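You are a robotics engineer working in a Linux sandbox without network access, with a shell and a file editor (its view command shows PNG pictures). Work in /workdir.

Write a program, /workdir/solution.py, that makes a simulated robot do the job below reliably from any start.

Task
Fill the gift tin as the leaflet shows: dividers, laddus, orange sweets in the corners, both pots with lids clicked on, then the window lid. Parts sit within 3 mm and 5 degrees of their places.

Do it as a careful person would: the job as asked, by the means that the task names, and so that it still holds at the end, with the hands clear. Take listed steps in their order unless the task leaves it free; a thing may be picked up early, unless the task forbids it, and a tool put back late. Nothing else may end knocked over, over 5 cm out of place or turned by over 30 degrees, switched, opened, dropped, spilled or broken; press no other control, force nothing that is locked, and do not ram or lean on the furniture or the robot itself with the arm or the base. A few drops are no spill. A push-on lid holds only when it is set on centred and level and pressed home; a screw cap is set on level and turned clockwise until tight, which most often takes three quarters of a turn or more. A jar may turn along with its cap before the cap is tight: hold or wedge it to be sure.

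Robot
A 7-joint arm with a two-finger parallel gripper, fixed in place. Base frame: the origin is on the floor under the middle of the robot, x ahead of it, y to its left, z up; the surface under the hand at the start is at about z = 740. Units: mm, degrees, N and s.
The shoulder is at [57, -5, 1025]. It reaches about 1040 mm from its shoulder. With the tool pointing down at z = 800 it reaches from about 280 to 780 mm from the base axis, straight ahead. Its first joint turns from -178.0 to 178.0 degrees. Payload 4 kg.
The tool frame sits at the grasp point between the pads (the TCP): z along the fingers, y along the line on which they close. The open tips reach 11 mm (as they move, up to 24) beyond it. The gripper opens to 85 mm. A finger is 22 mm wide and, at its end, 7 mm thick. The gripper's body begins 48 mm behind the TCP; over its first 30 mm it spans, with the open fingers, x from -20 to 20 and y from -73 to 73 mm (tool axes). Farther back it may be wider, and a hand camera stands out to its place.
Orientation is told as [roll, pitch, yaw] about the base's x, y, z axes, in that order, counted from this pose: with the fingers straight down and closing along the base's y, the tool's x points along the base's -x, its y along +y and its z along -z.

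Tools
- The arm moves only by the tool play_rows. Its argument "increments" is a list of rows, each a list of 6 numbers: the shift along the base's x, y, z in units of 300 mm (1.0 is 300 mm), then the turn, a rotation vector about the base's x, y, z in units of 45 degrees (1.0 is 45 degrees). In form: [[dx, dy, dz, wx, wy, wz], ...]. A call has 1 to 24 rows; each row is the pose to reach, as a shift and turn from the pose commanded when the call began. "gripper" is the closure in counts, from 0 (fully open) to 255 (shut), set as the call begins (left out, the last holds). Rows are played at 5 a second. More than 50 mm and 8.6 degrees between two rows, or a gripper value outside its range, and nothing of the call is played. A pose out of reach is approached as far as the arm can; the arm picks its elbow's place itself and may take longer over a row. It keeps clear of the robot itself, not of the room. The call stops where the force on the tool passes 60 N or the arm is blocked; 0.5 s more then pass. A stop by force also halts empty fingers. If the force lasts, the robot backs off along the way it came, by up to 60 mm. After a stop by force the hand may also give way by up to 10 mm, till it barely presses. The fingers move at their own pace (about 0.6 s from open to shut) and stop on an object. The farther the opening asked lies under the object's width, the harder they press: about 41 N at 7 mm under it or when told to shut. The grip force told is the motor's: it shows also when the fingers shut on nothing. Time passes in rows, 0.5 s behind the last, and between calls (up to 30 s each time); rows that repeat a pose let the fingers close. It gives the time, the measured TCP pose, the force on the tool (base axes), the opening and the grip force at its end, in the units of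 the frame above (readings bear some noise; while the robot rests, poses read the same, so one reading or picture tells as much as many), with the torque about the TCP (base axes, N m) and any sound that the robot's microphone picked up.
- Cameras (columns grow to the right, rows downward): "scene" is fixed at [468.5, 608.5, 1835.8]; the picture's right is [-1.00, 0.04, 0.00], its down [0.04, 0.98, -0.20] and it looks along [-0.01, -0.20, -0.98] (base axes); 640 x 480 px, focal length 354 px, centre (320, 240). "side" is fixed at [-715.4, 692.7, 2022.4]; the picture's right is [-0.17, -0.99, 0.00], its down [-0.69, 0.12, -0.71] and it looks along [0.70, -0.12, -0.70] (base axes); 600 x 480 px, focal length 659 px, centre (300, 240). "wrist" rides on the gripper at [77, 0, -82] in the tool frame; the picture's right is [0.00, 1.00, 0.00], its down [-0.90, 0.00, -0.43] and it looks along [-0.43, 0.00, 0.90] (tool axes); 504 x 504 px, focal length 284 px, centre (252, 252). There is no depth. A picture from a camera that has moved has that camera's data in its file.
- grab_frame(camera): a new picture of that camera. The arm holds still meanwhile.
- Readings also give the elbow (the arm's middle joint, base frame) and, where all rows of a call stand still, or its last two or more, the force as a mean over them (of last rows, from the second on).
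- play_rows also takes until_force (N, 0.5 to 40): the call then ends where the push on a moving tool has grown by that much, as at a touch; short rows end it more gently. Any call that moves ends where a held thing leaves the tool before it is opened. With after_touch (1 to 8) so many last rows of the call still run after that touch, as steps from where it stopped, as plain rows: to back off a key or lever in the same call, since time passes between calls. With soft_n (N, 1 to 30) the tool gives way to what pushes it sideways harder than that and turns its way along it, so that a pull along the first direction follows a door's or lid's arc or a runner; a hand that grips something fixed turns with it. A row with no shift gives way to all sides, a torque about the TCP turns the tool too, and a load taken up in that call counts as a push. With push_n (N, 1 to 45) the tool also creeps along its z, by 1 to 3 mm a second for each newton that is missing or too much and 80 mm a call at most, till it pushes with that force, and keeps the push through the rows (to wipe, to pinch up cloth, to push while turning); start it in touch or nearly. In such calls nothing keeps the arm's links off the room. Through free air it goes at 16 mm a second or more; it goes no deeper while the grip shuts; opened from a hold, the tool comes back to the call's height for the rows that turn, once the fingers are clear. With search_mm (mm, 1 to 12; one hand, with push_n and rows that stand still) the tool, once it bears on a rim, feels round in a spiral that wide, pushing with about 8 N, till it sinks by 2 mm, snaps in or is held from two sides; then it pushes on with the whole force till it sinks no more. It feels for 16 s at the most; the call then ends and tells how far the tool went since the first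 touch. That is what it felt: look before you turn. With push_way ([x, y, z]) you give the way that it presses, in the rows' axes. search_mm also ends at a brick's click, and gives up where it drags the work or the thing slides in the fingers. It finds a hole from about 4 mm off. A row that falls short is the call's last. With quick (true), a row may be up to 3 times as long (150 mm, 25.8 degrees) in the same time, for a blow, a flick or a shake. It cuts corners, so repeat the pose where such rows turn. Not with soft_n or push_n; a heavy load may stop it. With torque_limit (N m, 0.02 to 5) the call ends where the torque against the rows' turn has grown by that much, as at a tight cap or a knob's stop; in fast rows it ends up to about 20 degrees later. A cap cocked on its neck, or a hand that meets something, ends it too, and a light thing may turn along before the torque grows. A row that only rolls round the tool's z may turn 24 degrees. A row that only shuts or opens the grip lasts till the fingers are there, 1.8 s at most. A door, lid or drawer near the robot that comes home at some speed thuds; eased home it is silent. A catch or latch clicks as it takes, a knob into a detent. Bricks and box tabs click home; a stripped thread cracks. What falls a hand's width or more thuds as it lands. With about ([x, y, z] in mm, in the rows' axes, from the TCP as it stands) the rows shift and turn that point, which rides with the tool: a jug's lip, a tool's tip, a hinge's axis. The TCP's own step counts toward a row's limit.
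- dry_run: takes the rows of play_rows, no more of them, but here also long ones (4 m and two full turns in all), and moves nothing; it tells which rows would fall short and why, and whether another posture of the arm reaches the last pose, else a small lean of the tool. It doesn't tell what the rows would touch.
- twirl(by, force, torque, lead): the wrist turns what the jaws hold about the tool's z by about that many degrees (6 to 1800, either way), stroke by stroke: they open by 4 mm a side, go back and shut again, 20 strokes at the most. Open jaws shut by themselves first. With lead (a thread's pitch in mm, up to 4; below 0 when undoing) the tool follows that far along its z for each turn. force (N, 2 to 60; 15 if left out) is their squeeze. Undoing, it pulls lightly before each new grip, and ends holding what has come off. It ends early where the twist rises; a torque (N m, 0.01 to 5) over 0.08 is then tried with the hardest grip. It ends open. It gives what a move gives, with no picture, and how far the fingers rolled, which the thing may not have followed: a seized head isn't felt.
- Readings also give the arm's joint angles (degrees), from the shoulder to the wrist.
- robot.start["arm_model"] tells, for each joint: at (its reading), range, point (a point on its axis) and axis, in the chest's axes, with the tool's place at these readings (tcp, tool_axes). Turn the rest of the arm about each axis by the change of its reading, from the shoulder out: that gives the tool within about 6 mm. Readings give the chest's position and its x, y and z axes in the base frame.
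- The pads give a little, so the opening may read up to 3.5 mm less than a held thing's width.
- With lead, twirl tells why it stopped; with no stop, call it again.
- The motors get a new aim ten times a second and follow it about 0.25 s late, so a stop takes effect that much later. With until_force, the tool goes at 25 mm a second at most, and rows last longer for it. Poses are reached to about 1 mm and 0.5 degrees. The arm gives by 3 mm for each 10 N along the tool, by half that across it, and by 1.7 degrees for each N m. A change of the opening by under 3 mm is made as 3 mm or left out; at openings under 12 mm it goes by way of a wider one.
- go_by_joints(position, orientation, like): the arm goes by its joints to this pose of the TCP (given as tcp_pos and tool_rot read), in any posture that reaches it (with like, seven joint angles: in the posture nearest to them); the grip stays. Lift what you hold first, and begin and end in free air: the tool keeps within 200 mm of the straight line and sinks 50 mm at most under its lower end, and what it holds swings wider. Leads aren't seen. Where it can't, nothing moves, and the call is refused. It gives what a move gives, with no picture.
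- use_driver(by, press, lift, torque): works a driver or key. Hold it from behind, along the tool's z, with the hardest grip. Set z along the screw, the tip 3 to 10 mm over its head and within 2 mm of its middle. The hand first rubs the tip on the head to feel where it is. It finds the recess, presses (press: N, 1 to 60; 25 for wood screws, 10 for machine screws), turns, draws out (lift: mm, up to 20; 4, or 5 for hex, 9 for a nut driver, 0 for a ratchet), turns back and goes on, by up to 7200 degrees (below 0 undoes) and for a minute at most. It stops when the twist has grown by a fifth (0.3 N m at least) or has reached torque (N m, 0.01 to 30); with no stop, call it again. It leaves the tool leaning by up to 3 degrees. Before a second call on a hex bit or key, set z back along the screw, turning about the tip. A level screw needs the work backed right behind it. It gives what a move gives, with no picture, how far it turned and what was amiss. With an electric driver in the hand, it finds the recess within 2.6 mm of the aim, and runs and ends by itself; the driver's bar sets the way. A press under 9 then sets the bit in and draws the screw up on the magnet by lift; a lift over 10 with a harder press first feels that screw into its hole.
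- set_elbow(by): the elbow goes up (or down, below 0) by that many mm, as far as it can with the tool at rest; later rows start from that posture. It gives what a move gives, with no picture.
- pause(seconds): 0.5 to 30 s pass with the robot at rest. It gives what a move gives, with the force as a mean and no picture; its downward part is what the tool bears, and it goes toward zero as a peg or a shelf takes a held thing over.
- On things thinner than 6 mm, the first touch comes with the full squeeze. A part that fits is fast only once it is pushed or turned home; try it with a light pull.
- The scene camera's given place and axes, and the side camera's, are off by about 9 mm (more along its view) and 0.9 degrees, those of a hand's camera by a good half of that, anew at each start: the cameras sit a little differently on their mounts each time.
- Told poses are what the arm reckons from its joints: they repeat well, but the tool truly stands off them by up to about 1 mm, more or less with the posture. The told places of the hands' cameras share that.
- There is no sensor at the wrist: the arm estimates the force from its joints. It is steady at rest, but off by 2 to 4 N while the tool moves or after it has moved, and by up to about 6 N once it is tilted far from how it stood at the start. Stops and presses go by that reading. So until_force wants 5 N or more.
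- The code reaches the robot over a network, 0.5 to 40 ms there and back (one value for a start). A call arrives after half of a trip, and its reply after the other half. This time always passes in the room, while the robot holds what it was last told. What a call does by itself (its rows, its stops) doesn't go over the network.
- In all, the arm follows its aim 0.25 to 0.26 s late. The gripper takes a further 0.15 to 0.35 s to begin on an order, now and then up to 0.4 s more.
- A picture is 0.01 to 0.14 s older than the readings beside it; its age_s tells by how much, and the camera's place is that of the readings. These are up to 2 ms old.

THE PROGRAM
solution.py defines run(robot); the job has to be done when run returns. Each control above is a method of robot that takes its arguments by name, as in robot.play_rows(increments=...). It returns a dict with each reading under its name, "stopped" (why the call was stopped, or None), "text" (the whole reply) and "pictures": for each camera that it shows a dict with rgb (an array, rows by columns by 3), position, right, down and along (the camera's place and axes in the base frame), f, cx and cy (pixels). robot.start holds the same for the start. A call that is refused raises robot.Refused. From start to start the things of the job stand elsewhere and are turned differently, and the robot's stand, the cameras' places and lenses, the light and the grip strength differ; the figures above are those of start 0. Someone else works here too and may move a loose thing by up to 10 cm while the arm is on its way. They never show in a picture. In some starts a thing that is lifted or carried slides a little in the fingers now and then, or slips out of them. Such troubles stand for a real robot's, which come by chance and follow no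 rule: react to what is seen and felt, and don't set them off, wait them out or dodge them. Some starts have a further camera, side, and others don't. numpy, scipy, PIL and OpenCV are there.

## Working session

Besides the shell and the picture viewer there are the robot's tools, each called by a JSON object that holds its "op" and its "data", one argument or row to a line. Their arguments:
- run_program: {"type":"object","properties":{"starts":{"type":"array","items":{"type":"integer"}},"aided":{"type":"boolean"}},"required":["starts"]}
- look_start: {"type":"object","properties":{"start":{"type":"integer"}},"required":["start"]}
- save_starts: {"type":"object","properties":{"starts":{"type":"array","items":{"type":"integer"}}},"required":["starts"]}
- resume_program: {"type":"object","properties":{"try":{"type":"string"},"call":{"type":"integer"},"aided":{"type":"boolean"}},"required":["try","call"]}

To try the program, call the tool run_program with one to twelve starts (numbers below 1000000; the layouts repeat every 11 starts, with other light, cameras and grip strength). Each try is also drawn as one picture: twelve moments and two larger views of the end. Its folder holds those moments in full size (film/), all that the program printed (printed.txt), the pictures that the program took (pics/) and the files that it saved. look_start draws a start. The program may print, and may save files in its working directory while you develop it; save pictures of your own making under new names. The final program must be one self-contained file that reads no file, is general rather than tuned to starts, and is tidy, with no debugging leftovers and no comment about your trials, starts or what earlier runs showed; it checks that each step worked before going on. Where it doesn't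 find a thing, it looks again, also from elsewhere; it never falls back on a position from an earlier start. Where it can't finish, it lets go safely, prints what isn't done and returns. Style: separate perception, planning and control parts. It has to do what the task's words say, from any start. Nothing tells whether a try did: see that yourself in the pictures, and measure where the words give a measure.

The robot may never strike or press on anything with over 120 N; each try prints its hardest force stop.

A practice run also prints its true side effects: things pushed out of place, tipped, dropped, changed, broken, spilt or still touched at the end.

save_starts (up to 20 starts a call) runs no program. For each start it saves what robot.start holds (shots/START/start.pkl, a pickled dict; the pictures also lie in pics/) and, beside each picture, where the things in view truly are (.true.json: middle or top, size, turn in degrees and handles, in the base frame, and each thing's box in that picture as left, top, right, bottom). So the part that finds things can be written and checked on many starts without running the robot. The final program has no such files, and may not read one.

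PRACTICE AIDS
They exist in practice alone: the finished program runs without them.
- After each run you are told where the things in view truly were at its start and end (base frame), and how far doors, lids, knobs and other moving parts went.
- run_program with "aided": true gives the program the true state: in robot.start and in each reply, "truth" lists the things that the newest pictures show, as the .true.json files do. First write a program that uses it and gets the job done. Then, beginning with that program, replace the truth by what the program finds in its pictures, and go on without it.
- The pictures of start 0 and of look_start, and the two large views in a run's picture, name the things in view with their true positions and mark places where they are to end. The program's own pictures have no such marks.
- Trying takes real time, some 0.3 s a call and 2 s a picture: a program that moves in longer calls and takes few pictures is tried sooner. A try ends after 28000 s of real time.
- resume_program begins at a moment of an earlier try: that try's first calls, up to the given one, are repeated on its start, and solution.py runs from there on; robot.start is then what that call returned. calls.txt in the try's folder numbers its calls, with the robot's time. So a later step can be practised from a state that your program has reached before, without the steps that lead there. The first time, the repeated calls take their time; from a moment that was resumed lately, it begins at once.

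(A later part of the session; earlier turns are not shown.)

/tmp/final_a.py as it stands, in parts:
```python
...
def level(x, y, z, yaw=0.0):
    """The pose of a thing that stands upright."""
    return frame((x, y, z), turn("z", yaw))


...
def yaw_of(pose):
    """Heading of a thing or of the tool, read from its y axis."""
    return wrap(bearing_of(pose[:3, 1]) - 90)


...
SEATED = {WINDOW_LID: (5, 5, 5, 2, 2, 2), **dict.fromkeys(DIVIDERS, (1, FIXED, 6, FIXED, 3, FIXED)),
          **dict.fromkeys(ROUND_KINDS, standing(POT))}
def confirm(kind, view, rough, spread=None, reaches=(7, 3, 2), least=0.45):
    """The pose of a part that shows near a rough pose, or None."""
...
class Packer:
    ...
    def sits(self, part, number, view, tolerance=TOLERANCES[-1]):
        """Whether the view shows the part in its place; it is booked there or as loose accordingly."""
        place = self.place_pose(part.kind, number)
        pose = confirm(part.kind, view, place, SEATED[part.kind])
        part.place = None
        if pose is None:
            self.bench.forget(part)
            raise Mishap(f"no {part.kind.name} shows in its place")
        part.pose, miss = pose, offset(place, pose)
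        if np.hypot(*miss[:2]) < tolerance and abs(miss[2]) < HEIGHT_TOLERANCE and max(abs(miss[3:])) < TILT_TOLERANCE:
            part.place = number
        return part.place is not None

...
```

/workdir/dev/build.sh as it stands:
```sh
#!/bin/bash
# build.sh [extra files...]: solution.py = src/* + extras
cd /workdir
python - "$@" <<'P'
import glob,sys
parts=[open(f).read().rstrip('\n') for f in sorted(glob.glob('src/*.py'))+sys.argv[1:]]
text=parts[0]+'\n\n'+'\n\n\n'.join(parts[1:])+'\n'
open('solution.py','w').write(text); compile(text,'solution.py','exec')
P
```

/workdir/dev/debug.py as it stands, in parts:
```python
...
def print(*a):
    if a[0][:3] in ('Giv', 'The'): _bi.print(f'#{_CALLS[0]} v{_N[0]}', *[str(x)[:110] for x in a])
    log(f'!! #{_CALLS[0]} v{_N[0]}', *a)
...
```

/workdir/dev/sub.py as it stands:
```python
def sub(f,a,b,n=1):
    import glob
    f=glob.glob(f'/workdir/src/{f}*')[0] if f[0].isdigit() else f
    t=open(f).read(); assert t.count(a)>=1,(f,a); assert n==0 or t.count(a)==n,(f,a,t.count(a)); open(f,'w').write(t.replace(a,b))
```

View /tmp/m1.png

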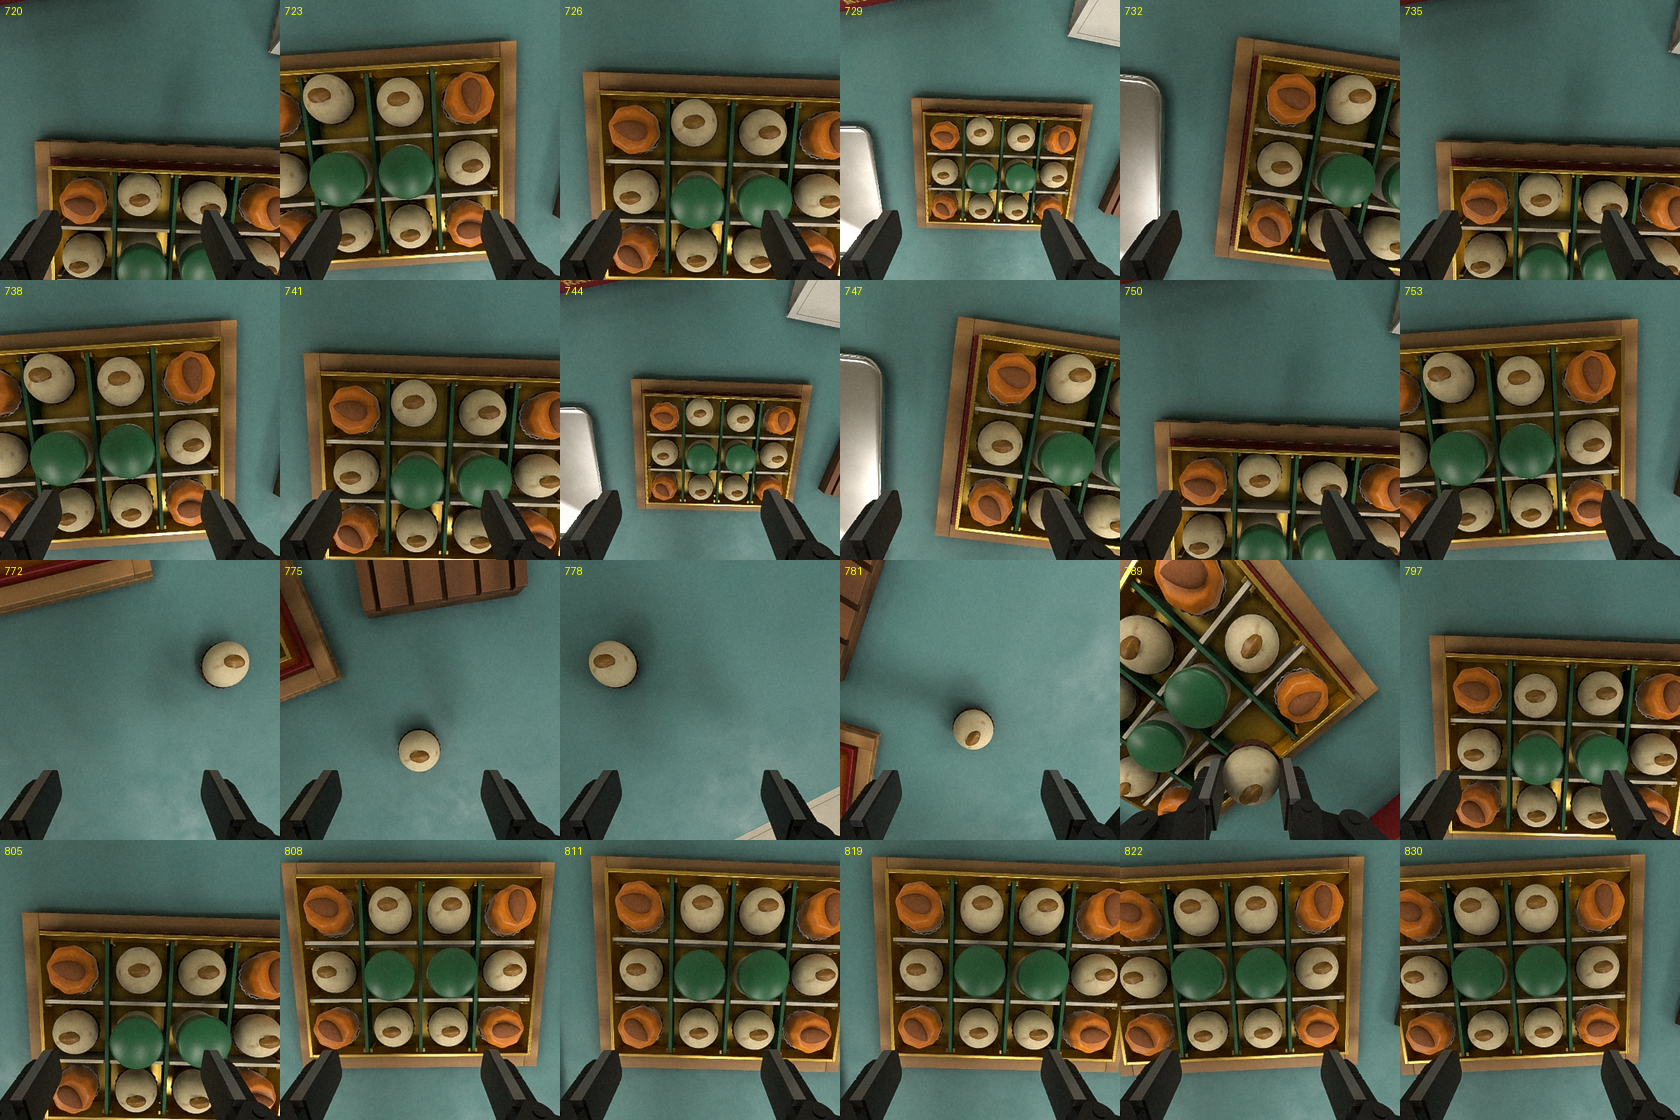

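```bash
cd /workdir; python - <<'E'
from PIL import Image, ImageDraw
import glob,os
fs=sorted(glob.glob('runs/039_start78/pics/*_wrist.png'))[-36:]
W=280
fs=fs[0:24]
m=Image.new('RGB',(W*6,W*4))
for i,f in enumerate(fs):
    im=Image.open(f).convert('RGB').crop((60,20,444,404)).resize((W,W),Image.LANCZOS)
    ImageDraw.Draw(im).text((5,5),os.path.basename(f)[:3],fill='yellow'); m.paste(im,(i%6*W,i//6*W))
m.save('/tmp/m1.png')
E
sed -n '520,560p' runs/039_start78/calls.txt | tr '\n' ';'
```

```text
520 948.3 s pause;521 948.3 s grab_frame;522 949.6 s play_rows;523 950.6 s pause;524 950.6 s grab_frame;525 951.7 s play_rows;526 952.8 s pause;527 952.8 s grab_frame;528 959.5 s play_rows;529 960.5 s pause;530 960.5 s grab_frame;531 961.3 s play_rows;532 962.3 s pause;533 962.3 s grab_frame;534 964.5 s play_rows;535 968.2 s play_rows;536 969.7 s play_rows;537 971.0 s play_rows;538 972.2 s play_rows;539 974.5 s play_rows;540 975.5 s pause;541 975.5 s grab_frame;542 976.5 s play_rows;543 977.5 s pause;544 977.5 s grab_frame;545 979.4 s play_rows;546 983.0 s play_rows;547 984.5 s play_rows;548 986.4 s play_rows;549 987.5 s play_rows;550 988.3 s play_rows;551 990.0 s play_rows;552 991.0 s pause;553 991.0 s grab_frame;554 992.2 s play_rows;555 993.2 s pause;556 993.2 s grab_frame;557 995.1 s play_rows;558 998.9 s play_rows;559 1000.4 s play_rows;560 1001.9 s play_rows;
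```

View /tmp/m1.png

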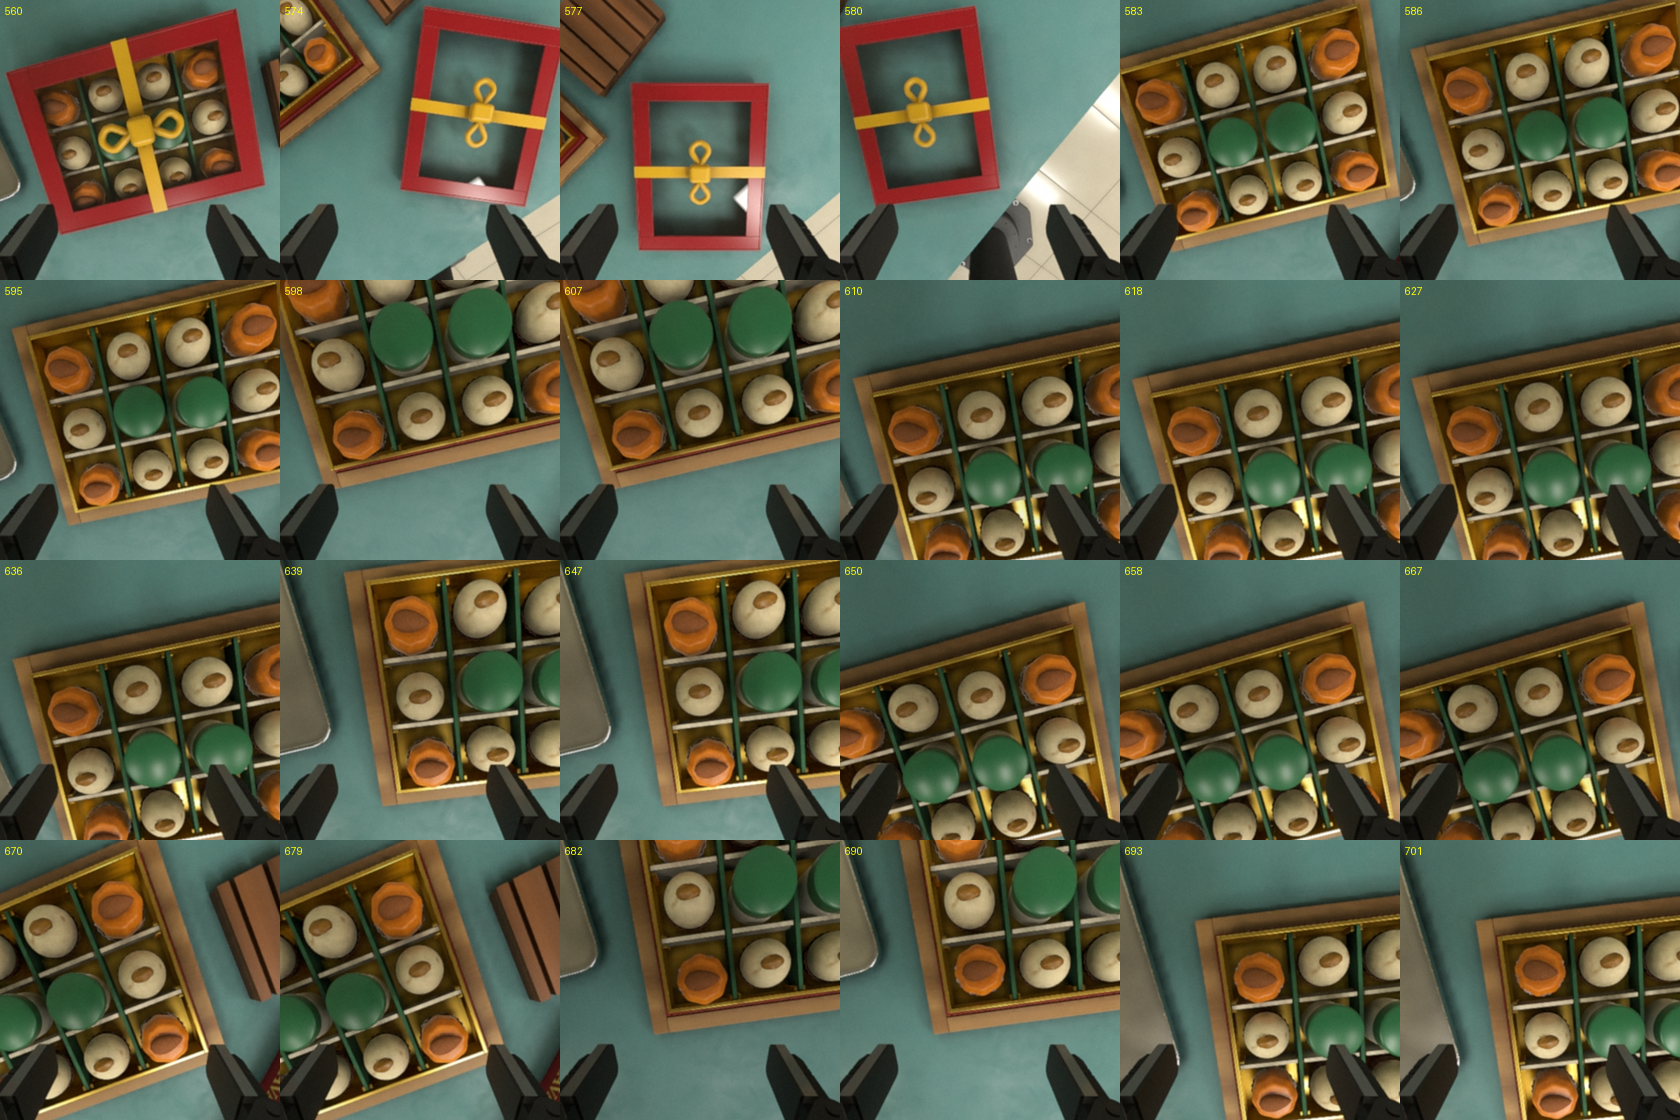

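```bash
cd /workdir; ls runs/039_start78/pics/*_wrist.png | xargs -n1 basename | cut -c1-3 | awk '$1>480 && $1<575' | tr '\n' ' '; echo; sed -n '476,523p' runs/039_start78/calls.txt | tr '\n' ';'; python - <<'E'
from PIL import Image, ImageDraw
import glob,os
fs=[f for f in sorted(glob.glob('runs/039_start78/pics/*_wrist.png')) if int(os.path.basename(f)[:3])<=560][-6:]
W=400
m=Image.new('RGB',(W*3,W*2))
for i,f in enumerate(fs):
    im=Image.open(f).convert('RGB').resize((W,W),Image.LANCZOS)
    ImageDraw.Draw(im).text((5,5),os.path.basename(f)[:3],fill='yellow'); m.paste(im,(i%3*W,i//3*W))
m.save('/tmp/m1.png')
E
```

```text
482 485 488 491 499 507 510 517 524 527 530 533 542 557 560 574 
476 860.2 s grab_frame;477 861.5 s play_rows;478 862.5 s pause;479 862.5 s grab_frame;480 865.2 s play_rows;481 866.2 s pause;482 866.2 s grab_frame;483 867.5 s play_rows;484 871.1 s play_rows;485 872.6 s play_rows;486 874.1 s play_rows;487 879.6 s play_rows;488 881.3 s play_rows;489 882.3 s pause;490 882.3 s grab_frame;491 883.1 s play_rows;492 884.6 s play_rows;493 888.5 s play_rows;494 892.5 s play_rows;495 896.4 s play_rows;496 900.3 s play_rows;497 904.2 s play_rows;498 908.1 s play_rows;499 910.4 s play_rows;500 912.1 s play_rows;501 913.2 s play_rows;502 917.4 s play_rows;503 918.4 s pause;504 918.4 s grab_frame;505 919.2 s play_rows;506 920.2 s pause;507 920.2 s grab_frame;508 923.5 s play_rows;509 923.5 s grab_frame;510 927.0 s play_rows;511 930.7 s play_rows;512 932.5 s play_rows;513 934.0 s play_rows;514 938.9 s play_rows;515 942.2 s play_rows;516 942.9 s play_rows;517 944.6 s play_rows;518 945.8 s play_rows;519 947.3 s play_rows;520 948.3 s pause;521 948.3 s grab_frame;522 949.6 s play_rows;523 950.6 s pause;
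```

View /tmp/m1.png

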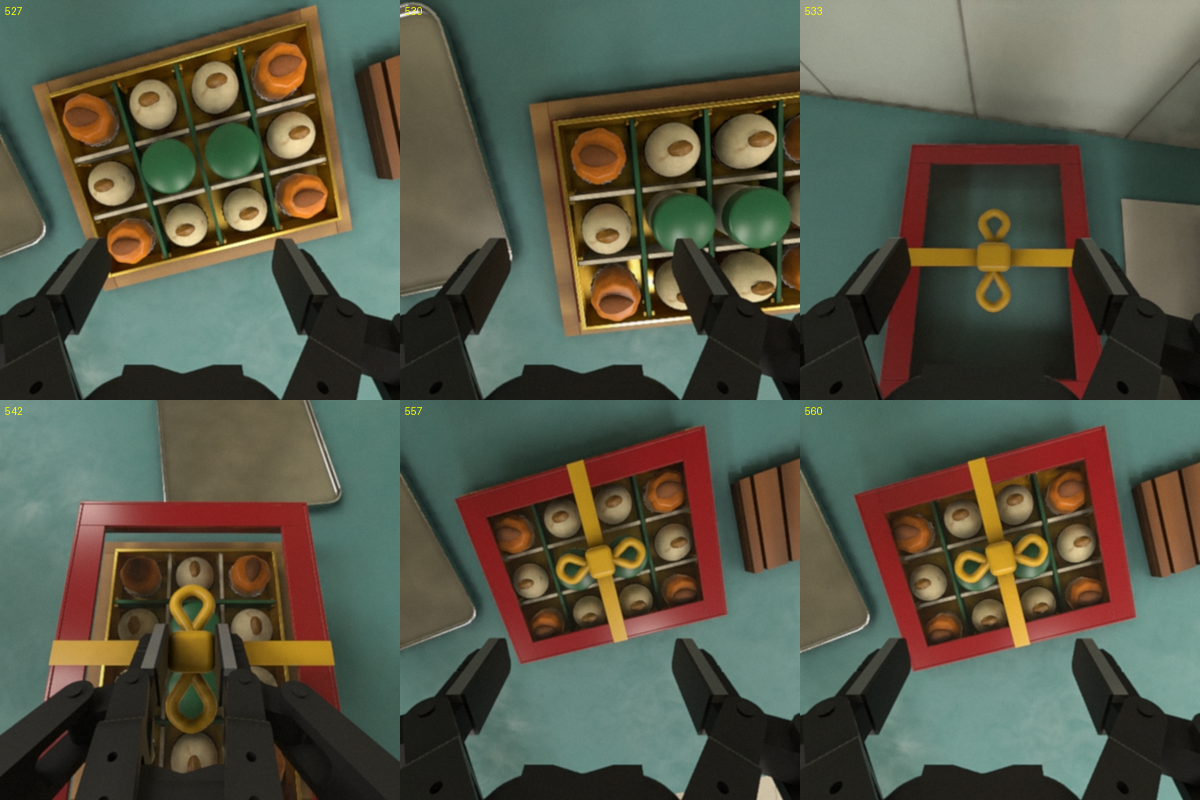

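```bash
cd /workdir; python - <<'E'
exec(open('dev/sub.py').read())
sub('60','''        pose = confirm(part.kind, view, place, SEATED[part.kind])
        part.place = None
''','''        pose = confirm(part.kind, view, place, SEATED[part.kind])
        if pose is None and part.kind.is_round:
            pose = confirm(part.kind, view, level(*part.pose[:2, 3], place[2, 3], yaw_of(place)))
        part.place = None
''')
E
dev/build.sh; diff /tmp/final_a.py solution.py; cp solution.py /tmp/final_b.py
```

```text
2207a2208,2209
>         if pose is None and part.kind.is_round:
>             pose = confirm(part.kind, view, level(*part.pose[:2, 3], place[2, 3], yaw_of(place)))
```

{"op": "run_program", "data": {
  "starts": [1083,2084,3085,4086,5087,6088,7089,8090,9091,10092,11093]
}}

```text
start 1083: the program ran to its end; ended at 851 s after 453 calls; force stops 0; side effects: none; picture: runs/040_start1083/film.png
truly, at the start (base frame, mm): long divider middle [621.0, 180.0, 762.0], turned 30.0 degrees; long divider middle [635.0, 156.0, 762.0], turned 30.0 degrees; short divider middle [648.0, 133.0, 762.0], turned 30.0 degrees; short divider middle [662.0, 110.0, 762.0], turned 30.0 degrees; short divider middle [675.0, 86.0, 762.0], turned 30.0 degrees; rava laddu middle [190.0, 540.0, 762.0], turned -37.0 degrees; rava laddu middle [244.0, 500.0, 762.0], turned -37.0 degrees; rava laddu middle [297.0, 459.0, 762.0], turned -37.0 degrees; rava laddu middle [351.0, 419.0, 762.0], turned -37.0 degrees; rava laddu middle [231.0, 594.0, 762.0], turned -37.0 degrees; rava laddu middle [285.0, 554.0, 762.0], turned -37.0 degrees; kesari sweet middle [338.0, 514.0, 762.0], turned -37.0 degrees; kesari sweet middle [392.0, 473.0, 762.0], turned -37.0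 degrees; kesari sweet middle [272.0, 648.0, 762.0], turned -37.0 degrees; kesari sweet middle [326.0, 608.0, 762.0], turned -37.0 degrees; nut powder pot middle [379.0, 568.0, 760.0], turned -37.0 degrees
truly, at the end (base frame, mm): long divider middle [609.0, 396.0, 760.0], turned 135.0 degrees; long divider middle [573.0, 360.0, 760.0], turned 135.0 degrees; short divider middle [626.0, 343.0, 760.0], turned 45.0 degrees; short divider middle [555.0, 415.0, 760.0], turned 45.0 degrees; short divider middle [591.0, 379.0, 760.0], turned 45.0 degrees; rava laddu middle [573.0, 324.0, 768.0], turned -46.0 degrees; rava laddu middle [645.0, 397.0, 768.0], turned -45.0 degrees; rava laddu middle [536.0, 433.0, 768.0], turned -43.0 degrees; rava laddu middle [644.0, 324.0, 768.0], turned -44.0 degrees; rava laddu middle [537.0, 360.0, 768.0], turned -45.0 degrees; rava laddu middle [609.0, 432.0, 768.0], turned -45.0 degrees; kesari sweet middle [609.0, 288.0, 768.0], turned -45.0 degrees; kesari sweet middle [681.0, 360.0, 768.0], turned -45.0 degrees; kesari sweet middle [500.0, 396.0, 768.0], turned -46.0 degrees; kesari sweet middle [572.0, 469.0, 768.0], turned -45.0 degrees; nut powder pot middle [574.0, 397.0, 766.0], turned -45.0 degrees
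The tin is filled and closed.

start 2084: the program ran to its end; ended at 865 s after 466 calls; force stops 0; side effects: none; picture: runs/040_start2084/film.png
truly, at the start (base frame, mm): long divider middle [621.0, 180.0, 762.0], turned 30.0 degrees; long divider middle [635.0, 156.0, 762.0], turned 30.0 degrees; short divider middle [648.0, 133.0, 762.0], turned 30.0 degrees; short divider middle [662.0, 110.0, 762.0], turned 30.0 degrees; short divider middle [675.0, 86.0, 762.0], turned 30.0 degrees; rava laddu middle [190.0, 540.0, 762.0], turned -37.0 degrees; rava laddu middle [244.0, 500.0, 762.0], turned -37.0 degrees; rava laddu middle [297.0, 459.0, 762.0], turned -37.0 degrees; rava laddu middle [351.0, 419.0, 762.0], turned -37.0 degrees; rava laddu middle [231.0, 594.0, 762.0], turned -37.0 degrees; rava laddu middle [285.0, 554.0, 762.0], turned -37.0 degrees; kesari sweet middle [338.0, 514.0, 762.0], turned -37.0 degrees; kesari sweet middle [392.0, 473.0, 762.0], turned -37.0 degrees; kesari sweet middle [272.0, 648.0, 762.0], turned -37.0 degrees; kesari sweet middle [326.0, 608.0, 762.0], turned -37.0 degrees; nut powder pot middle [379.0, 568.0, 760.0], turned -37.0 degrees
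truly, at the end (base frame, mm): long divider middle [609.0, 397.0, 760.0], turned 135.0 degrees; long divider middle [573.0, 361.0, 760.0], turned 135.0 degrees; short divider middle [627.0, 343.0, 760.0], turned 45.0 degrees; short divider middle [555.0, 415.0, 760.0], turned 45.0 degrees; short divider middle [591.0, 379.0, 760.0], turned 45.0 degrees; rava laddu middle [573.0, 325.0, 768.0], turned -45.0 degrees; rava laddu middle [646.0, 397.0, 768.0], turned -45.0 degrees; rava laddu middle [537.0, 433.0, 768.0], turned -43.0 degrees; rava laddu middle [645.0, 325.0, 768.0], turned -44.0 degrees; rava laddu middle [537.0, 361.0, 768.0], turned -45.0 degrees; rava laddu middle [609.0, 433.0, 768.0], turned -45.0 degrees; kesari sweet middle [608.0, 289.0, 768.0], turned -45.0 degrees; kesari sweet middle [681.0, 361.0, 768.0], turned -45.0 degrees; kesari sweet middle [500.0, 397.0, 768.0], turned -46.0 degrees; kesari sweet middle [572.0, 469.0, 768.0], turned -45.0 degrees; nut powder pot middle [572.0, 397.0, 766.0], turned -45.0 degrees
The tin is filled and closed.

start 3085: the program ran to its end; ended at 981 s after 532 calls; force stops 0; side effects: none; picture: runs/040_start3085/film.png
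truly, at the start (base frame, mm): long divider middle [621.0, 180.0, 762.0], turned 30.0 degrees; long divider middle [635.0, 156.0, 762.0], turned 30.0 degrees; short divider middle [648.0, 133.0, 762.0], turned 30.0 degrees; short divider middle [662.0, 110.0, 762.0], turned 30.0 degrees; short divider middle [675.0, 86.0, 762.0], turned 30.0 degrees; rava laddu middle [190.0, 540.0, 762.0], turned -37.0 degrees; rava laddu middle [244.0, 500.0, 762.0], turned -37.0 degrees; rava laddu middle [297.0, 459.0, 762.0], turned -37.0 degrees; rava laddu middle [351.0, 419.0, 762.0], turned -37.0 degrees; rava laddu middle [231.0, 594.0, 762.0], turned -37.0 degrees; rava laddu middle [285.0, 554.0, 762.0], turned -37.0 degrees; kesari sweet middle [338.0, 514.0, 762.0], turned -37.0 degrees; kesari sweet middle [392.0, 473.0, 762.0], turned -37.0 degrees; kesari sweet middle [272.0, 648.0, 762.0], turned -37.0 degrees; kesari sweet middle [326.0, 608.0, 762.0], turned -37.0 degrees; nut powder pot middle [379.0, 568.0, 760.0], turned -37.0 degrees
truly, at the end (base frame, mm): long divider middle [609.0, 398.0, 760.0], turned 135.0 degrees; long divider middle [573.0, 361.0, 760.0], turned 135.0 degrees; short divider middle [627.0, 344.0, 760.0], turned 45.0 degrees; short divider middle [555.0, 416.0, 760.0], turned 45.0 degrees; short divider middle [590.0, 380.0, 760.0], turned 45.0 degrees; rava laddu middle [572.0, 326.0, 768.0], turned -45.0 degrees; rava laddu middle [645.0, 397.0, 768.0], turned -45.0 degrees; rava laddu middle [536.0, 433.0, 768.0], turned -44.0 degrees; rava laddu middle [644.0, 325.0, 768.0], turned -45.0 degrees; rava laddu middle [537.0, 361.0, 768.0], turned -44.0 degrees; rava laddu middle [609.0, 433.0, 768.0], turned -48.0 degrees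; kesari sweet middle [609.0, 290.0, 768.0], turned -44.0 degrees; kesari sweet middle [679.0, 362.0, 768.0], turned -45.0 degrees; kesari sweet middle [502.0, 399.0, 768.0], turned 144.0 degrees; kesari sweet middle [573.0, 470.0, 768.0], turned -45.0 degrees; nut powder pot middle [574.0, 399.0, 766.0], turned -40.0 degrees
Short divider: stopped in row 5: the held thing left the tool; the commanded pose is now the measured one.
Orange sweet: stopped in row 5: the held thing left the tool; the commanded pose is now the measured one.
Orange sweet: stopped in row 5: the held thing left the tool; the commanded pose is now the measured one.
The tin is filled and closed.

start 4086: the program ran to its end; ended at 1637 s after 822 calls; force stops 0; side effects: none; picture: runs/040_start4086/film.png
truly, at the start (base frame, mm): long divider middle [621.0, 180.0, 762.0], turned 30.0 degrees; long divider middle [635.0, 156.0, 762.0], turned 30.0 degrees; short divider middle [648.0, 133.0, 762.0], turned 30.0 degrees; short divider middle [662.0, 110.0, 762.0], turned 30.0 degrees; short divider middle [675.0, 86.0, 762.0], turned 30.0 degrees; rava laddu middle [190.0, 540.0, 762.0], turned -37.0 degrees; rava laddu middle [244.0, 500.0, 762.0], turned -37.0 degrees; rava laddu middle [297.0, 459.0, 762.0], turned -37.0 degrees; rava laddu middle [351.0, 419.0, 762.0], turned -37.0 degrees; rava laddu middle [231.0, 594.0, 762.0], turned -37.0 degrees; rava laddu middle [285.0, 554.0, 762.0], turned -37.0 degrees; kesari sweet middle [338.0, 514.0, 762.0], turned -37.0 degrees; kesari sweet middle [392.0, 473.0, 762.0], turned -37.0 degrees; kesari sweet middle [272.0, 648.0, 762.0], turned -37.0 degrees; kesari sweet middle [326.0, 608.0, 762.0], turned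 -37.0 degrees; nut powder pot middle [379.0, 568.0, 760.0], turned -37.0 degrees
truly, at the end (base frame, mm): long divider middle [609.0, 396.0, 760.0], turned 135.0 degrees; long divider middle [573.0, 359.0, 760.0], turned 135.0 degrees; short divider middle [626.0, 342.0, 760.0], turned 45.0 degrees; short divider middle [554.0, 414.0, 760.0], turned 45.0 degrees; short divider middle [590.0, 378.0, 760.0], turned 45.0 degrees; rava laddu middle [572.0, 323.0, 768.0], turned -45.0 degrees; rava laddu middle [644.0, 395.0, 768.0], turned -45.0 degrees; rava laddu middle [536.0, 433.0, 768.0], turned -44.0 degrees; rava laddu middle [644.0, 324.0, 768.0], turned -45.0 degrees; rava laddu middle [537.0, 360.0, 768.0], turned -44.0 degrees; rava laddu middle [609.0, 432.0, 768.0], turned 148.0 degrees; kesari sweet middle [609.0, 286.0, 768.0], turned 135.0 degrees; kesari sweet middle [680.0, 359.0, 768.0], turned -45.0 degrees; kesari sweet middle [500.0, 398.0, 768.0], turned -44.0 degrees; kesari sweet middle [573.0, 469.0, 768.0], turned -43.0 degrees; nut powder pot middle [572.0, 396.0, 766.0], turned -44.0 degrees
Pot lid: stopped in row 5: the held thing left the tool; the commanded pose is now the measured one.
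Pot lid: stopped in row 9: the held thing left the tool; the commanded pose is now the measured one.
Pot lid: stopped in row 21: the held thing left the tool; the commanded pose is now the measured one.
Laddu: stopped in row 5: the held thing left the tool; the commanded pose is now the measured one.
Orange sweet: stopped in row 9: the held thing left the tool; the commanded pose is now the measured one.
The tin is filled and closed.

start 5087: the program ran to its end; ended at 894 s after 465 calls; force stops 0; side effects: none; picture: runs/040_start5087/film.png
truly, at the start (base frame, mm): long divider middle [621.0, 180.0, 762.0], turned 30.0 degrees; long divider middle [635.0, 156.0, 762.0], turned 30.0 degrees; short divider middle [648.0, 133.0, 762.0], turned 30.0 degrees; short divider middle [662.0, 110.0, 762.0], turned 30.0 degrees; short divider middle [675.0, 86.0, 762.0], turned 30.0 degrees; rava laddu middle [190.0, 540.0, 762.0], turned -37.0 degrees; rava laddu middle [244.0, 500.0, 762.0], turned -37.0 degrees; rava laddu middle [297.0, 459.0, 762.0], turned -37.0 degrees; rava laddu middle [351.0, 419.0, 762.0], turned -37.0 degrees; rava laddu middle [231.0, 594.0, 762.0], turned -37.0 degrees; rava laddu middle [285.0, 554.0, 762.0], turned -37.0 degrees; kesari sweet middle [338.0, 514.0, 762.0], turned -37.0 degrees; kesari sweet middle [392.0, 473.0, 762.0], turned -37.0 degrees; kesari sweet middle [272.0, 648.0, 762.0], turned -37.0 degrees; kesari sweet middle [326.0, 608.0, 762.0], turned -37.0 degrees; nut powder pot middle [379.0, 568.0, 760.0], turned -37.0 degrees
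truly, at the end (base frame, mm): long divider middle [609.0, 397.0, 760.0], turned 135.0 degrees; long divider middle [573.0, 361.0, 760.0], turned 135.0 degrees; short divider middle [627.0, 343.0, 760.0], turned 45.0 degrees; short divider middle [555.0, 415.0, 760.0], turned 45.0 degrees; short divider middle [591.0, 379.0, 760.0], turned 45.0 degrees; rava laddu middle [573.0, 325.0, 768.0], turned -45.0 degrees; rava laddu middle [645.0, 398.0, 768.0], turned -44.0 degrees; rava laddu middle [536.0, 433.0, 768.0], turned -43.0 degrees; rava laddu middle [645.0, 325.0, 768.0], turned -44.0 degrees; rava laddu middle [537.0, 361.0, 768.0], turned -44.0 degrees; rava laddu middle [609.0, 433.0, 768.0], turned -45.0 degrees; kesari sweet middle [609.0, 288.0, 768.0], turned -45.0 degrees; kesari sweet middle [682.0, 361.0, 768.0], turned -45.0 degrees; kesari sweet middle [500.0, 396.0, 768.0], turned -46.0 degrees; kesari sweet middle [572.0, 468.0, 768.0], turned -46.0 degrees; nut powder pot middle [574.0, 397.0, 766.0], turned -44.0 degrees
The tin is filled and closed.

start 6088: the program ran to its end; ended at 896 s after 482 calls; force stops 0; side effects: none; picture: runs/040_start6088/film.png
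truly, at the start (base frame, mm): long divider middle [621.0, 180.0, 762.0], turned 30.0 degrees; long divider middle [635.0, 156.0, 762.0], turned 30.0 degrees; short divider middle [648.0, 133.0, 762.0], turned 30.0 degrees; short divider middle [662.0, 110.0, 762.0], turned 30.0 degrees; short divider middle [675.0, 86.0, 762.0], turned 30.0 degrees; rava laddu middle [190.0, 540.0, 762.0], turned -37.0 degrees; rava laddu middle [244.0, 500.0, 762.0], turned -37.0 degrees; rava laddu middle [297.0, 459.0, 762.0], turned -37.0 degrees; rava laddu middle [351.0, 419.0, 762.0], turned -37.0 degrees; rava laddu middle [231.0, 594.0, 762.0], turned -37.0 degrees; rava laddu middle [285.0, 554.0, 762.0], turned -37.0 degrees; kesari sweet middle [338.0, 514.0, 762.0], turned -37.0 degrees; kesari sweet middle [392.0, 473.0, 762.0], turned -37.0 degrees; kesari sweet middle [272.0, 648.0, 762.0], turned -37.0 degrees; kesari sweet middle [326.0, 608.0, 762.0], turned -37.0 degrees; nut powder pot middle [379.0, 568.0, 760.0], turned -37.0 degrees
truly, at the end (base frame, mm): long divider middle [609.0, 398.0, 760.0], turned 135.0 degrees; long divider middle [572.0, 361.0, 760.0], turned 135.0 degrees; short divider middle [627.0, 344.0, 760.0], turned 45.0 degrees; short divider middle [554.0, 416.0, 760.0], turned 45.0 degrees; short divider middle [591.0, 379.0, 760.0], turned 45.0 degrees; rava laddu middle [572.0, 325.0, 768.0], turned -45.0 degrees; rava laddu middle [644.0, 398.0, 768.0], turned -44.0 degrees; rava laddu middle [536.0, 433.0, 768.0], turned -43.0 degrees; rava laddu middle [644.0, 325.0, 768.0], turned -45.0 degrees; rava laddu middle [537.0, 360.0, 768.0], turned -46.0 degrees; rava laddu middle [608.0, 434.0, 768.0], turned -45.0 degrees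; kesari sweet middle [608.0, 289.0, 768.0], turned -45.0 degrees; kesari sweet middle [679.0, 362.0, 768.0], turned -45.0 degrees; kesari sweet middle [500.0, 398.0, 768.0], turned -44.0 degrees; kesari sweet middle [571.0, 469.0, 768.0], turned -45.0 degrees; nut powder pot middle [573.0, 397.0, 766.0], turned -44.0 degrees
Laddu: the fingers met something on the way down.
The tin is filled and closed.

start 7089: the program ran to its end; ended at 889 s after 470 calls; force stops 0; side effects: none; picture: runs/040_start7089/film.png
truly, at the start (base frame, mm): long divider middle [621.0, 180.0, 762.0], turned 30.0 degrees; long divider middle [635.0, 156.0, 762.0], turned 30.0 degrees; short divider middle [648.0, 133.0, 762.0], turned 30.0 degrees; short divider middle [662.0, 110.0, 762.0], turned 30.0 degrees; short divider middle [675.0, 86.0, 762.0], turned 30.0 degrees; rava laddu middle [190.0, 540.0, 762.0], turned -37.0 degrees; rava laddu middle [244.0, 500.0, 762.0], turned -37.0 degrees; rava laddu middle [297.0, 459.0, 762.0], turned -37.0 degrees; rava laddu middle [351.0, 419.0, 762.0], turned -37.0 degrees; rava laddu middle [231.0, 594.0, 762.0], turned -37.0 degrees; rava laddu middle [285.0, 554.0, 762.0], turned -37.0 degrees; kesari sweet middle [338.0, 514.0, 762.0], turned -37.0 degrees; kesari sweet middle [392.0, 473.0, 762.0], turned -37.0 degrees; kesari sweet middle [272.0, 648.0, 762.0], turned -37.0 degrees; kesari sweet middle [326.0, 608.0, 762.0], turned -37.0 degrees; nut powder pot middle [379.0, 568.0, 760.0], turned -37.0 degrees
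truly, at the end (base frame, mm): long divider middle [610.0, 397.0, 760.0], turned 135.0 degrees; long divider middle [574.0, 360.0, 760.0], turned 135.0 degrees; short divider middle [628.0, 343.0, 760.0], turned 45.0 degrees; short divider middle [556.0, 415.0, 760.0], turned 45.0 degrees; short divider middle [592.0, 379.0, 760.0], turned 45.0 degrees; rava laddu middle [574.0, 325.0, 768.0], turned -44.0 degrees; rava laddu middle [646.0, 398.0, 768.0], turned -42.0 degrees; rava laddu middle [537.0, 433.0, 768.0], turned -43.0 degrees; rava laddu middle [646.0, 324.0, 768.0], turned -44.0 degrees; rava laddu middle [537.0, 362.0, 768.0], turned -44.0 degrees; rava laddu middle [610.0, 433.0, 768.0], turned -45.0 degrees; kesari sweet middle [609.0, 288.0, 768.0], turned -45.0 degrees; kesari sweet middle [682.0, 360.0, 768.0], turned -45.0 degrees; kesari sweet middle [500.0, 396.0, 768.0], turned -45.0 degrees; kesari sweet middle [574.0, 469.0, 768.0], turned -45.0 degrees; nut powder pot middle [574.0, 396.0, 766.0], turned -44.0 degrees
The tin is filled and closed.

start 8090: the program ran to its end; ended at 1893 s after 1117 calls; force stops 0; side effects: none; picture: runs/040_start8090/film.png
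truly, at the start (base frame, mm): long divider middle [621.0, 180.0, 762.0], turned 30.0 degrees; long divider middle [635.0, 156.0, 762.0], turned 30.0 degrees; short divider middle [648.0, 133.0, 762.0], turned 30.0 degrees; short divider middle [662.0, 109.0, 762.0], turned 30.0 degrees; short divider middle [675.0, 86.0, 762.0], turned 30.0 degrees; rava laddu middle [190.0, 540.0, 762.0], turned -37.0 degrees; rava laddu middle [244.0, 499.0, 762.0], turned -37.0 degrees; rava laddu middle [298.0, 459.0, 762.0], turned -37.0 degrees; rava laddu middle [351.0, 419.0, 762.0], turned -37.0 degrees; rava laddu middle [231.0, 594.0, 762.0], turned -37.0 degrees; rava laddu middle [285.0, 554.0, 762.0], turned -37.0 degrees; kesari sweet middle [338.0, 514.0, 762.0], turned -37.0 degrees; kesari sweet middle [392.0, 473.0, 762.0], turned -37.0 degrees; kesari sweet middle [272.0, 648.0, 762.0], turned -37.0 degrees; kesari sweet middle [326.0, 608.0, 762.0], turned -37.0 degrees; nut powder pot middle [379.0, 568.0, 760.0], turned -37.0 degrees
truly, at the end (base frame, mm): long divider middle [609.0, 398.0, 760.0], turned 135.0 degrees; long divider middle [574.0, 361.0, 760.0], turned 135.0 degrees; short divider middle [624.0, 346.0, 772.0], turned 43.0 degrees; short divider middle [555.0, 415.0, 760.0], turned 45.0 degrees; short divider middle [591.0, 379.0, 760.0], turned 45.0 degrees; rava laddu middle [572.0, 326.0, 768.0], turned -14.0 degrees; rava laddu middle [645.0, 325.0, 768.0], turned -5.0 degrees; rava laddu middle [645.0, 398.0, 768.0], turned 134.0 degrees; rava laddu middle [536.0, 434.0, 768.0], turned -44.0 degrees; rava laddu middle [537.0, 363.0, 768.0], turned -44.0 degrees; rava laddu middle [609.0, 434.0, 768.0], turned -45.0 degrees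; kesari sweet middle [608.0, 288.0, 768.0], turned -45.0 degrees; kesari sweet middle [682.0, 362.0, 768.0], turned -43.0 degrees; kesari sweet middle [501.0, 398.0, 768.0], turned -49.0 degrees; kesari sweet middle [572.0, 469.0, 768.0], turned -45.0 degrees; nut powder pot middle [574.0, 398.0, 766.0], turned -45.0 degrees
Pot lid: stopped in row 9: the held thing left the tool; the commanded pose is now the measured one.
Laddu: it has left the fingers.
Laddu: it sits off its place.
Laddu: it sits off its place.
Laddu: it won't go into its place.
Laddu: it won't go into its place.
Laddu: it won't go into its place.
Laddu: it won't go into its place.
Laddu: it won't go into its place.
Laddu: it won't go into its place.
Orange sweet: stopped in row 5: the held thing left the tool; the commanded pose is now the measured one.
Window lid: no laddu shows in its place.
The tin is filled and closed.

start 9091: the program ran to its end; ended at 952 s after 499 calls; force stops 0; side effects: none; picture: runs/040_start9091/film.png
truly, at the start (base frame, mm): long divider middle [621.0, 180.0, 762.0], turned 30.0 degrees; long divider middle [635.0, 156.0, 762.0], turned 30.0 degrees; short divider middle [648.0, 133.0, 762.0], turned 30.0 degrees; short divider middle [662.0, 109.0, 762.0], turned 30.0 degrees; short divider middle [675.0, 86.0, 762.0], turned 30.0 degrees; rava laddu middle [190.0, 540.0, 762.0], turned -37.0 degrees; rava laddu middle [244.0, 499.0, 762.0], turned -37.0 degrees; rava laddu middle [298.0, 459.0, 762.0], turned -37.0 degrees; rava laddu middle [351.0, 419.0, 762.0], turned -37.0 degrees; rava laddu middle [231.0, 594.0, 762.0], turned -37.0 degrees; rava laddu middle [285.0, 554.0, 762.0], turned -37.0 degrees; kesari sweet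 middle [338.0, 514.0, 762.0], turned -37.0 degrees; kesari sweet middle [392.0, 473.0, 762.0], turned -37.0 degrees; kesari sweet middle [272.0, 648.0, 762.0], turned -37.0 degrees; kesari sweet middle [326.0, 608.0, 762.0], turned -37.0 degrees; nut powder pot middle [379.0, 568.0, 760.0], turned -37.0 degrees
truly, at the end (base frame, mm): long divider middle [610.0, 397.0, 760.0], turned 135.0 degrees; long divider middle [573.0, 360.0, 760.0], turned 135.0 degrees; short divider middle [628.0, 342.0, 760.0], turned 45.0 degrees; short divider middle [555.0, 414.0, 760.0], turned 45.0 degrees; short divider middle [591.0, 379.0, 760.0], turned 45.0 degrees; rava laddu middle [574.0, 325.0, 768.0], turned -43.0 degrees; rava laddu middle [646.0, 398.0, 768.0], turned -43.0 degrees; rava laddu middle [536.0, 432.0, 768.0], turned -43.0 degrees; rava laddu middle [645.0, 325.0, 768.0], turned -43.0 degrees; rava laddu middle [537.0, 361.0, 768.0], turned -44.0 degrees; rava laddu middle [609.0, 434.0, 768.0], turned -45.0 degrees; kesari sweet middle [611.0, 289.0, 768.0], turned -44.0 degrees; kesari sweet middle [680.0, 361.0, 768.0], turned -43.0 degrees; kesari sweet middle [500.0, 395.0, 768.0], turned -47.0 degrees; kesari sweet middle [574.0, 470.0, 768.0], turned -43.0 degrees; nut powder pot middle [573.0, 396.0, 766.0], turned -45.0 degrees
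The tin is filled and closed.

start 10092: the program ran to its end; ended at 871 s after 464 calls; force stops 0; side effects: none; picture: runs/040_start10092/film.png
truly, at the start (base frame, mm): long divider middle [621.0, 180.0, 762.0], turned 30.0 degrees; long divider middle [635.0, 156.0, 762.0], turned 30.0 degrees; short divider middle [648.0, 133.0, 762.0], turned 30.0 degrees; short divider middle [662.0, 110.0, 762.0], turned 30.0 degrees; short divider middle [675.0, 86.0, 762.0], turned 30.0 degrees; rava laddu middle [190.0, 540.0, 762.0], turned -37.0 degrees; rava laddu middle [244.0, 500.0, 762.0], turned -37.0 degrees; rava laddu middle [297.0, 459.0, 762.0], turned -37.0 degrees; rava laddu middle [351.0, 419.0, 762.0], turned -37.0 degrees; rava laddu middle [231.0, 594.0, 762.0], turned -37.0 degrees; rava laddu middle [285.0, 554.0, 762.0], turned -37.0 degrees; kesari sweet middle [338.0, 514.0, 762.0], turned -37.0 degrees; kesari sweet middle [392.0, 473.0, 762.0], turned -37.0 degrees; kesari sweet middle [272.0, 648.0, 762.0], turned -37.0 degrees; kesari sweet middle [326.0, 608.0, 762.0], turned -37.0 degrees; nut powder pot middle [379.0, 568.0, 760.0], turned -37.0 degrees
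truly, at the end (base frame, mm): long divider middle [609.0, 397.0, 760.0], turned 135.0 degrees; long divider middle [573.0, 361.0, 760.0], turned 135.0 degrees; short divider middle [627.0, 343.0, 760.0], turned 45.0 degrees; short divider middle [555.0, 416.0, 760.0], turned 45.0 degrees; short divider middle [591.0, 379.0, 760.0], turned 45.0 degrees; rava laddu middle [572.0, 324.0, 768.0], turned -45.0 degrees; rava laddu middle [646.0, 398.0, 768.0], turned -44.0 degrees; rava laddu middle [536.0, 433.0, 768.0], turned -43.0 degrees; rava laddu middle [645.0, 325.0, 768.0], turned -44.0 degrees; rava laddu middle [537.0, 361.0, 768.0], turned -45.0 degrees; rava laddu middle [609.0, 434.0, 768.0], turned -45.0 degrees; kesari sweet middle [608.0, 288.0, 768.0], turned -45.0 degrees; kesari sweet middle [681.0, 362.0, 768.0], turned -45.0 degrees; kesari sweet middle [501.0, 398.0, 768.0], turned -44.0 degrees; kesari sweet middle [572.0, 468.0, 768.0], turned -45.0 degrees; nut powder pot middle [573.0, 397.0, 766.0], turned -45.0 degrees
The tin is filled and closed.

start 11093: the program ran to its end; ended at 946 s after 512 calls; force stops 0; side effects: none; picture: runs/040_start11093/film.png
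truly, at the start (base frame, mm): long divider middle [621.0, 180.0, 762.0], turned 30.0 degrees; long divider middle [635.0, 156.0, 762.0], turned 30.0 degrees; short divider middle [648.0, 133.0, 762.0], turned 30.0 degrees; short divider middle [662.0, 110.0, 762.0], turned 30.0 degrees; short divider middle [675.0, 86.0, 762.0], turned 30.0 degrees; rava laddu middle [190.0, 540.0, 762.0], turned -37.0 degrees; rava laddu middle [244.0, 500.0, 762.0], turned -37.0 degrees; rava laddu middle [297.0, 459.0, 762.0], turned -37.0 degrees; rava laddu middle [351.0, 419.0, 762.0], turned -37.0 degrees; rava laddu middle [231.0, 594.0, 762.0], turned -37.0 degrees; rava laddu middle [285.0, 554.0, 762.0], turned -37.0 degrees; kesari sweet middle [338.0, 514.0, 762.0], turned -37.0 degrees; kesari sweet middle [392.0, 473.0, 762.0], turned -37.0 degrees; kesari sweet middle [272.0, 648.0, 762.0], turned -37.0 degrees; kesari sweet middle [326.0, 608.0, 762.0], turned -37.0 degrees; nut powder pot middle [379.0, 568.0, 760.0], turned -37.0 degrees
truly, at the end (base frame, mm): long divider middle [609.0, 396.0, 760.0], turned 135.0 degrees; long divider middle [573.0, 360.0, 760.0], turned 135.0 degrees; short divider middle [627.0, 343.0, 760.0], turned 45.0 degrees; short divider middle [556.0, 415.0, 760.0], turned 45.0 degrees; short divider middle [592.0, 378.0, 760.0], turned 45.0 degrees; rava laddu middle [573.0, 324.0, 768.0], turned -45.0 degrees; rava laddu middle [645.0, 396.0, 768.0], turned -45.0 degrees; rava laddu middle [537.0, 433.0, 768.0], turned -43.0 degrees; rava laddu middle [645.0, 324.0, 768.0], turned -46.0 degrees; rava laddu middle [538.0, 360.0, 768.0], turned -44.0 degrees; rava laddu middle [609.0, 433.0, 768.0], turned -45.0 degrees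; kesari sweet middle [610.0, 288.0, 768.0], turned -44.0 degrees; kesari sweet middle [681.0, 360.0, 768.0], turned -45.0 degrees; kesari sweet middle [502.0, 397.0, 768.0], turned -45.0 degrees; kesari sweet middle [574.0, 470.0, 768.0], turned -54.0 degrees; nut powder pot middle [573.0, 397.0, 766.0], turned -44.0 degrees
Laddu: it isn't where it was seen.
The tin is filled and closed.
```

```bash
cd /workdir; cat > dev/pics.py <<'E'
# pics.py run first last [W cols crop]: wrist pictures of a plain run
from PIL import Image, ImageDraw
import glob,os,sys
run,a,b=sys.argv[1],int(sys.argv[2]),int(sys.argv[3]); W=int(sys.argv[4]) if len(sys.argv)>4 else 240; C=int(sys.argv[5]) if len(sys.argv)>5 else 7
num=lambda f:int(os.path.basename(f).split('_')[0])
fs=sorted((f for f in glob.glob(f'/workdir/runs/{run}/pics/*_wrist.png') if a<=num(f)<=b),key=num)
m=Image.new('RGB',(W*C,W*((len(fs)+C-1)//C)))
for i,f in enumerate(fs):
    im=Image.open(f).convert('RGB').crop((50,20,454,424)).resize((W,W),Image.LANCZOS)
    ImageDraw.Draw(im).text((5,5),str(num(f)),fill='yellow'); m.paste(im,(i%C*W,i//C*W))
m.save('/tmp/m1.png'); print(len(fs))
E
ls runs/040_start8090/pics/*_wrist.png | xargs -n1 basename | cut -d_ -f1 | sort -n | tr '\n' ' '; python dev/pics.py 040_start8090 330 560
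```

```text
000 008 012 017 021 025 029 032 036 040 044 053 073 076 085 104 107 115 134 137 145 162 165 173 190 193 201 208 212 219 227 230 240 243 246 249 252 260 281 284 292 310 318 321 330 337 340 348 355 358 367 374 377 386 393 397 400 403 406 410 419 428 438 441 450 460 469 489 492 495 499 507 514 521 534 537 540 543 546 549 552 555 558 561 565 568 571 574 577 585 592 600 612 615 618 621 624 627 631 634 637 645 652 659 672 675 678 681 684 687 690 693 707 710 713 716 724 732 739 751 754 757 760 763 766 769 772 776 784 791 798 810 813 816 820 823 826 829 832 835 843 850 857 870 873 876 879 882 885 888 891 894 897 900 914 917 920 923 931 938 942 949 956 959 966 973 976 983 991 1000 1003 1010 1017 1020 1027 1034 1037 1046 1049 1052 1055 1058 1065 1072 1075 1078 1087 1096 1099 1103 1106 1109 1112 1121 1124 1127 1135 1138 1146 1149 1161 1177 1180 39
```

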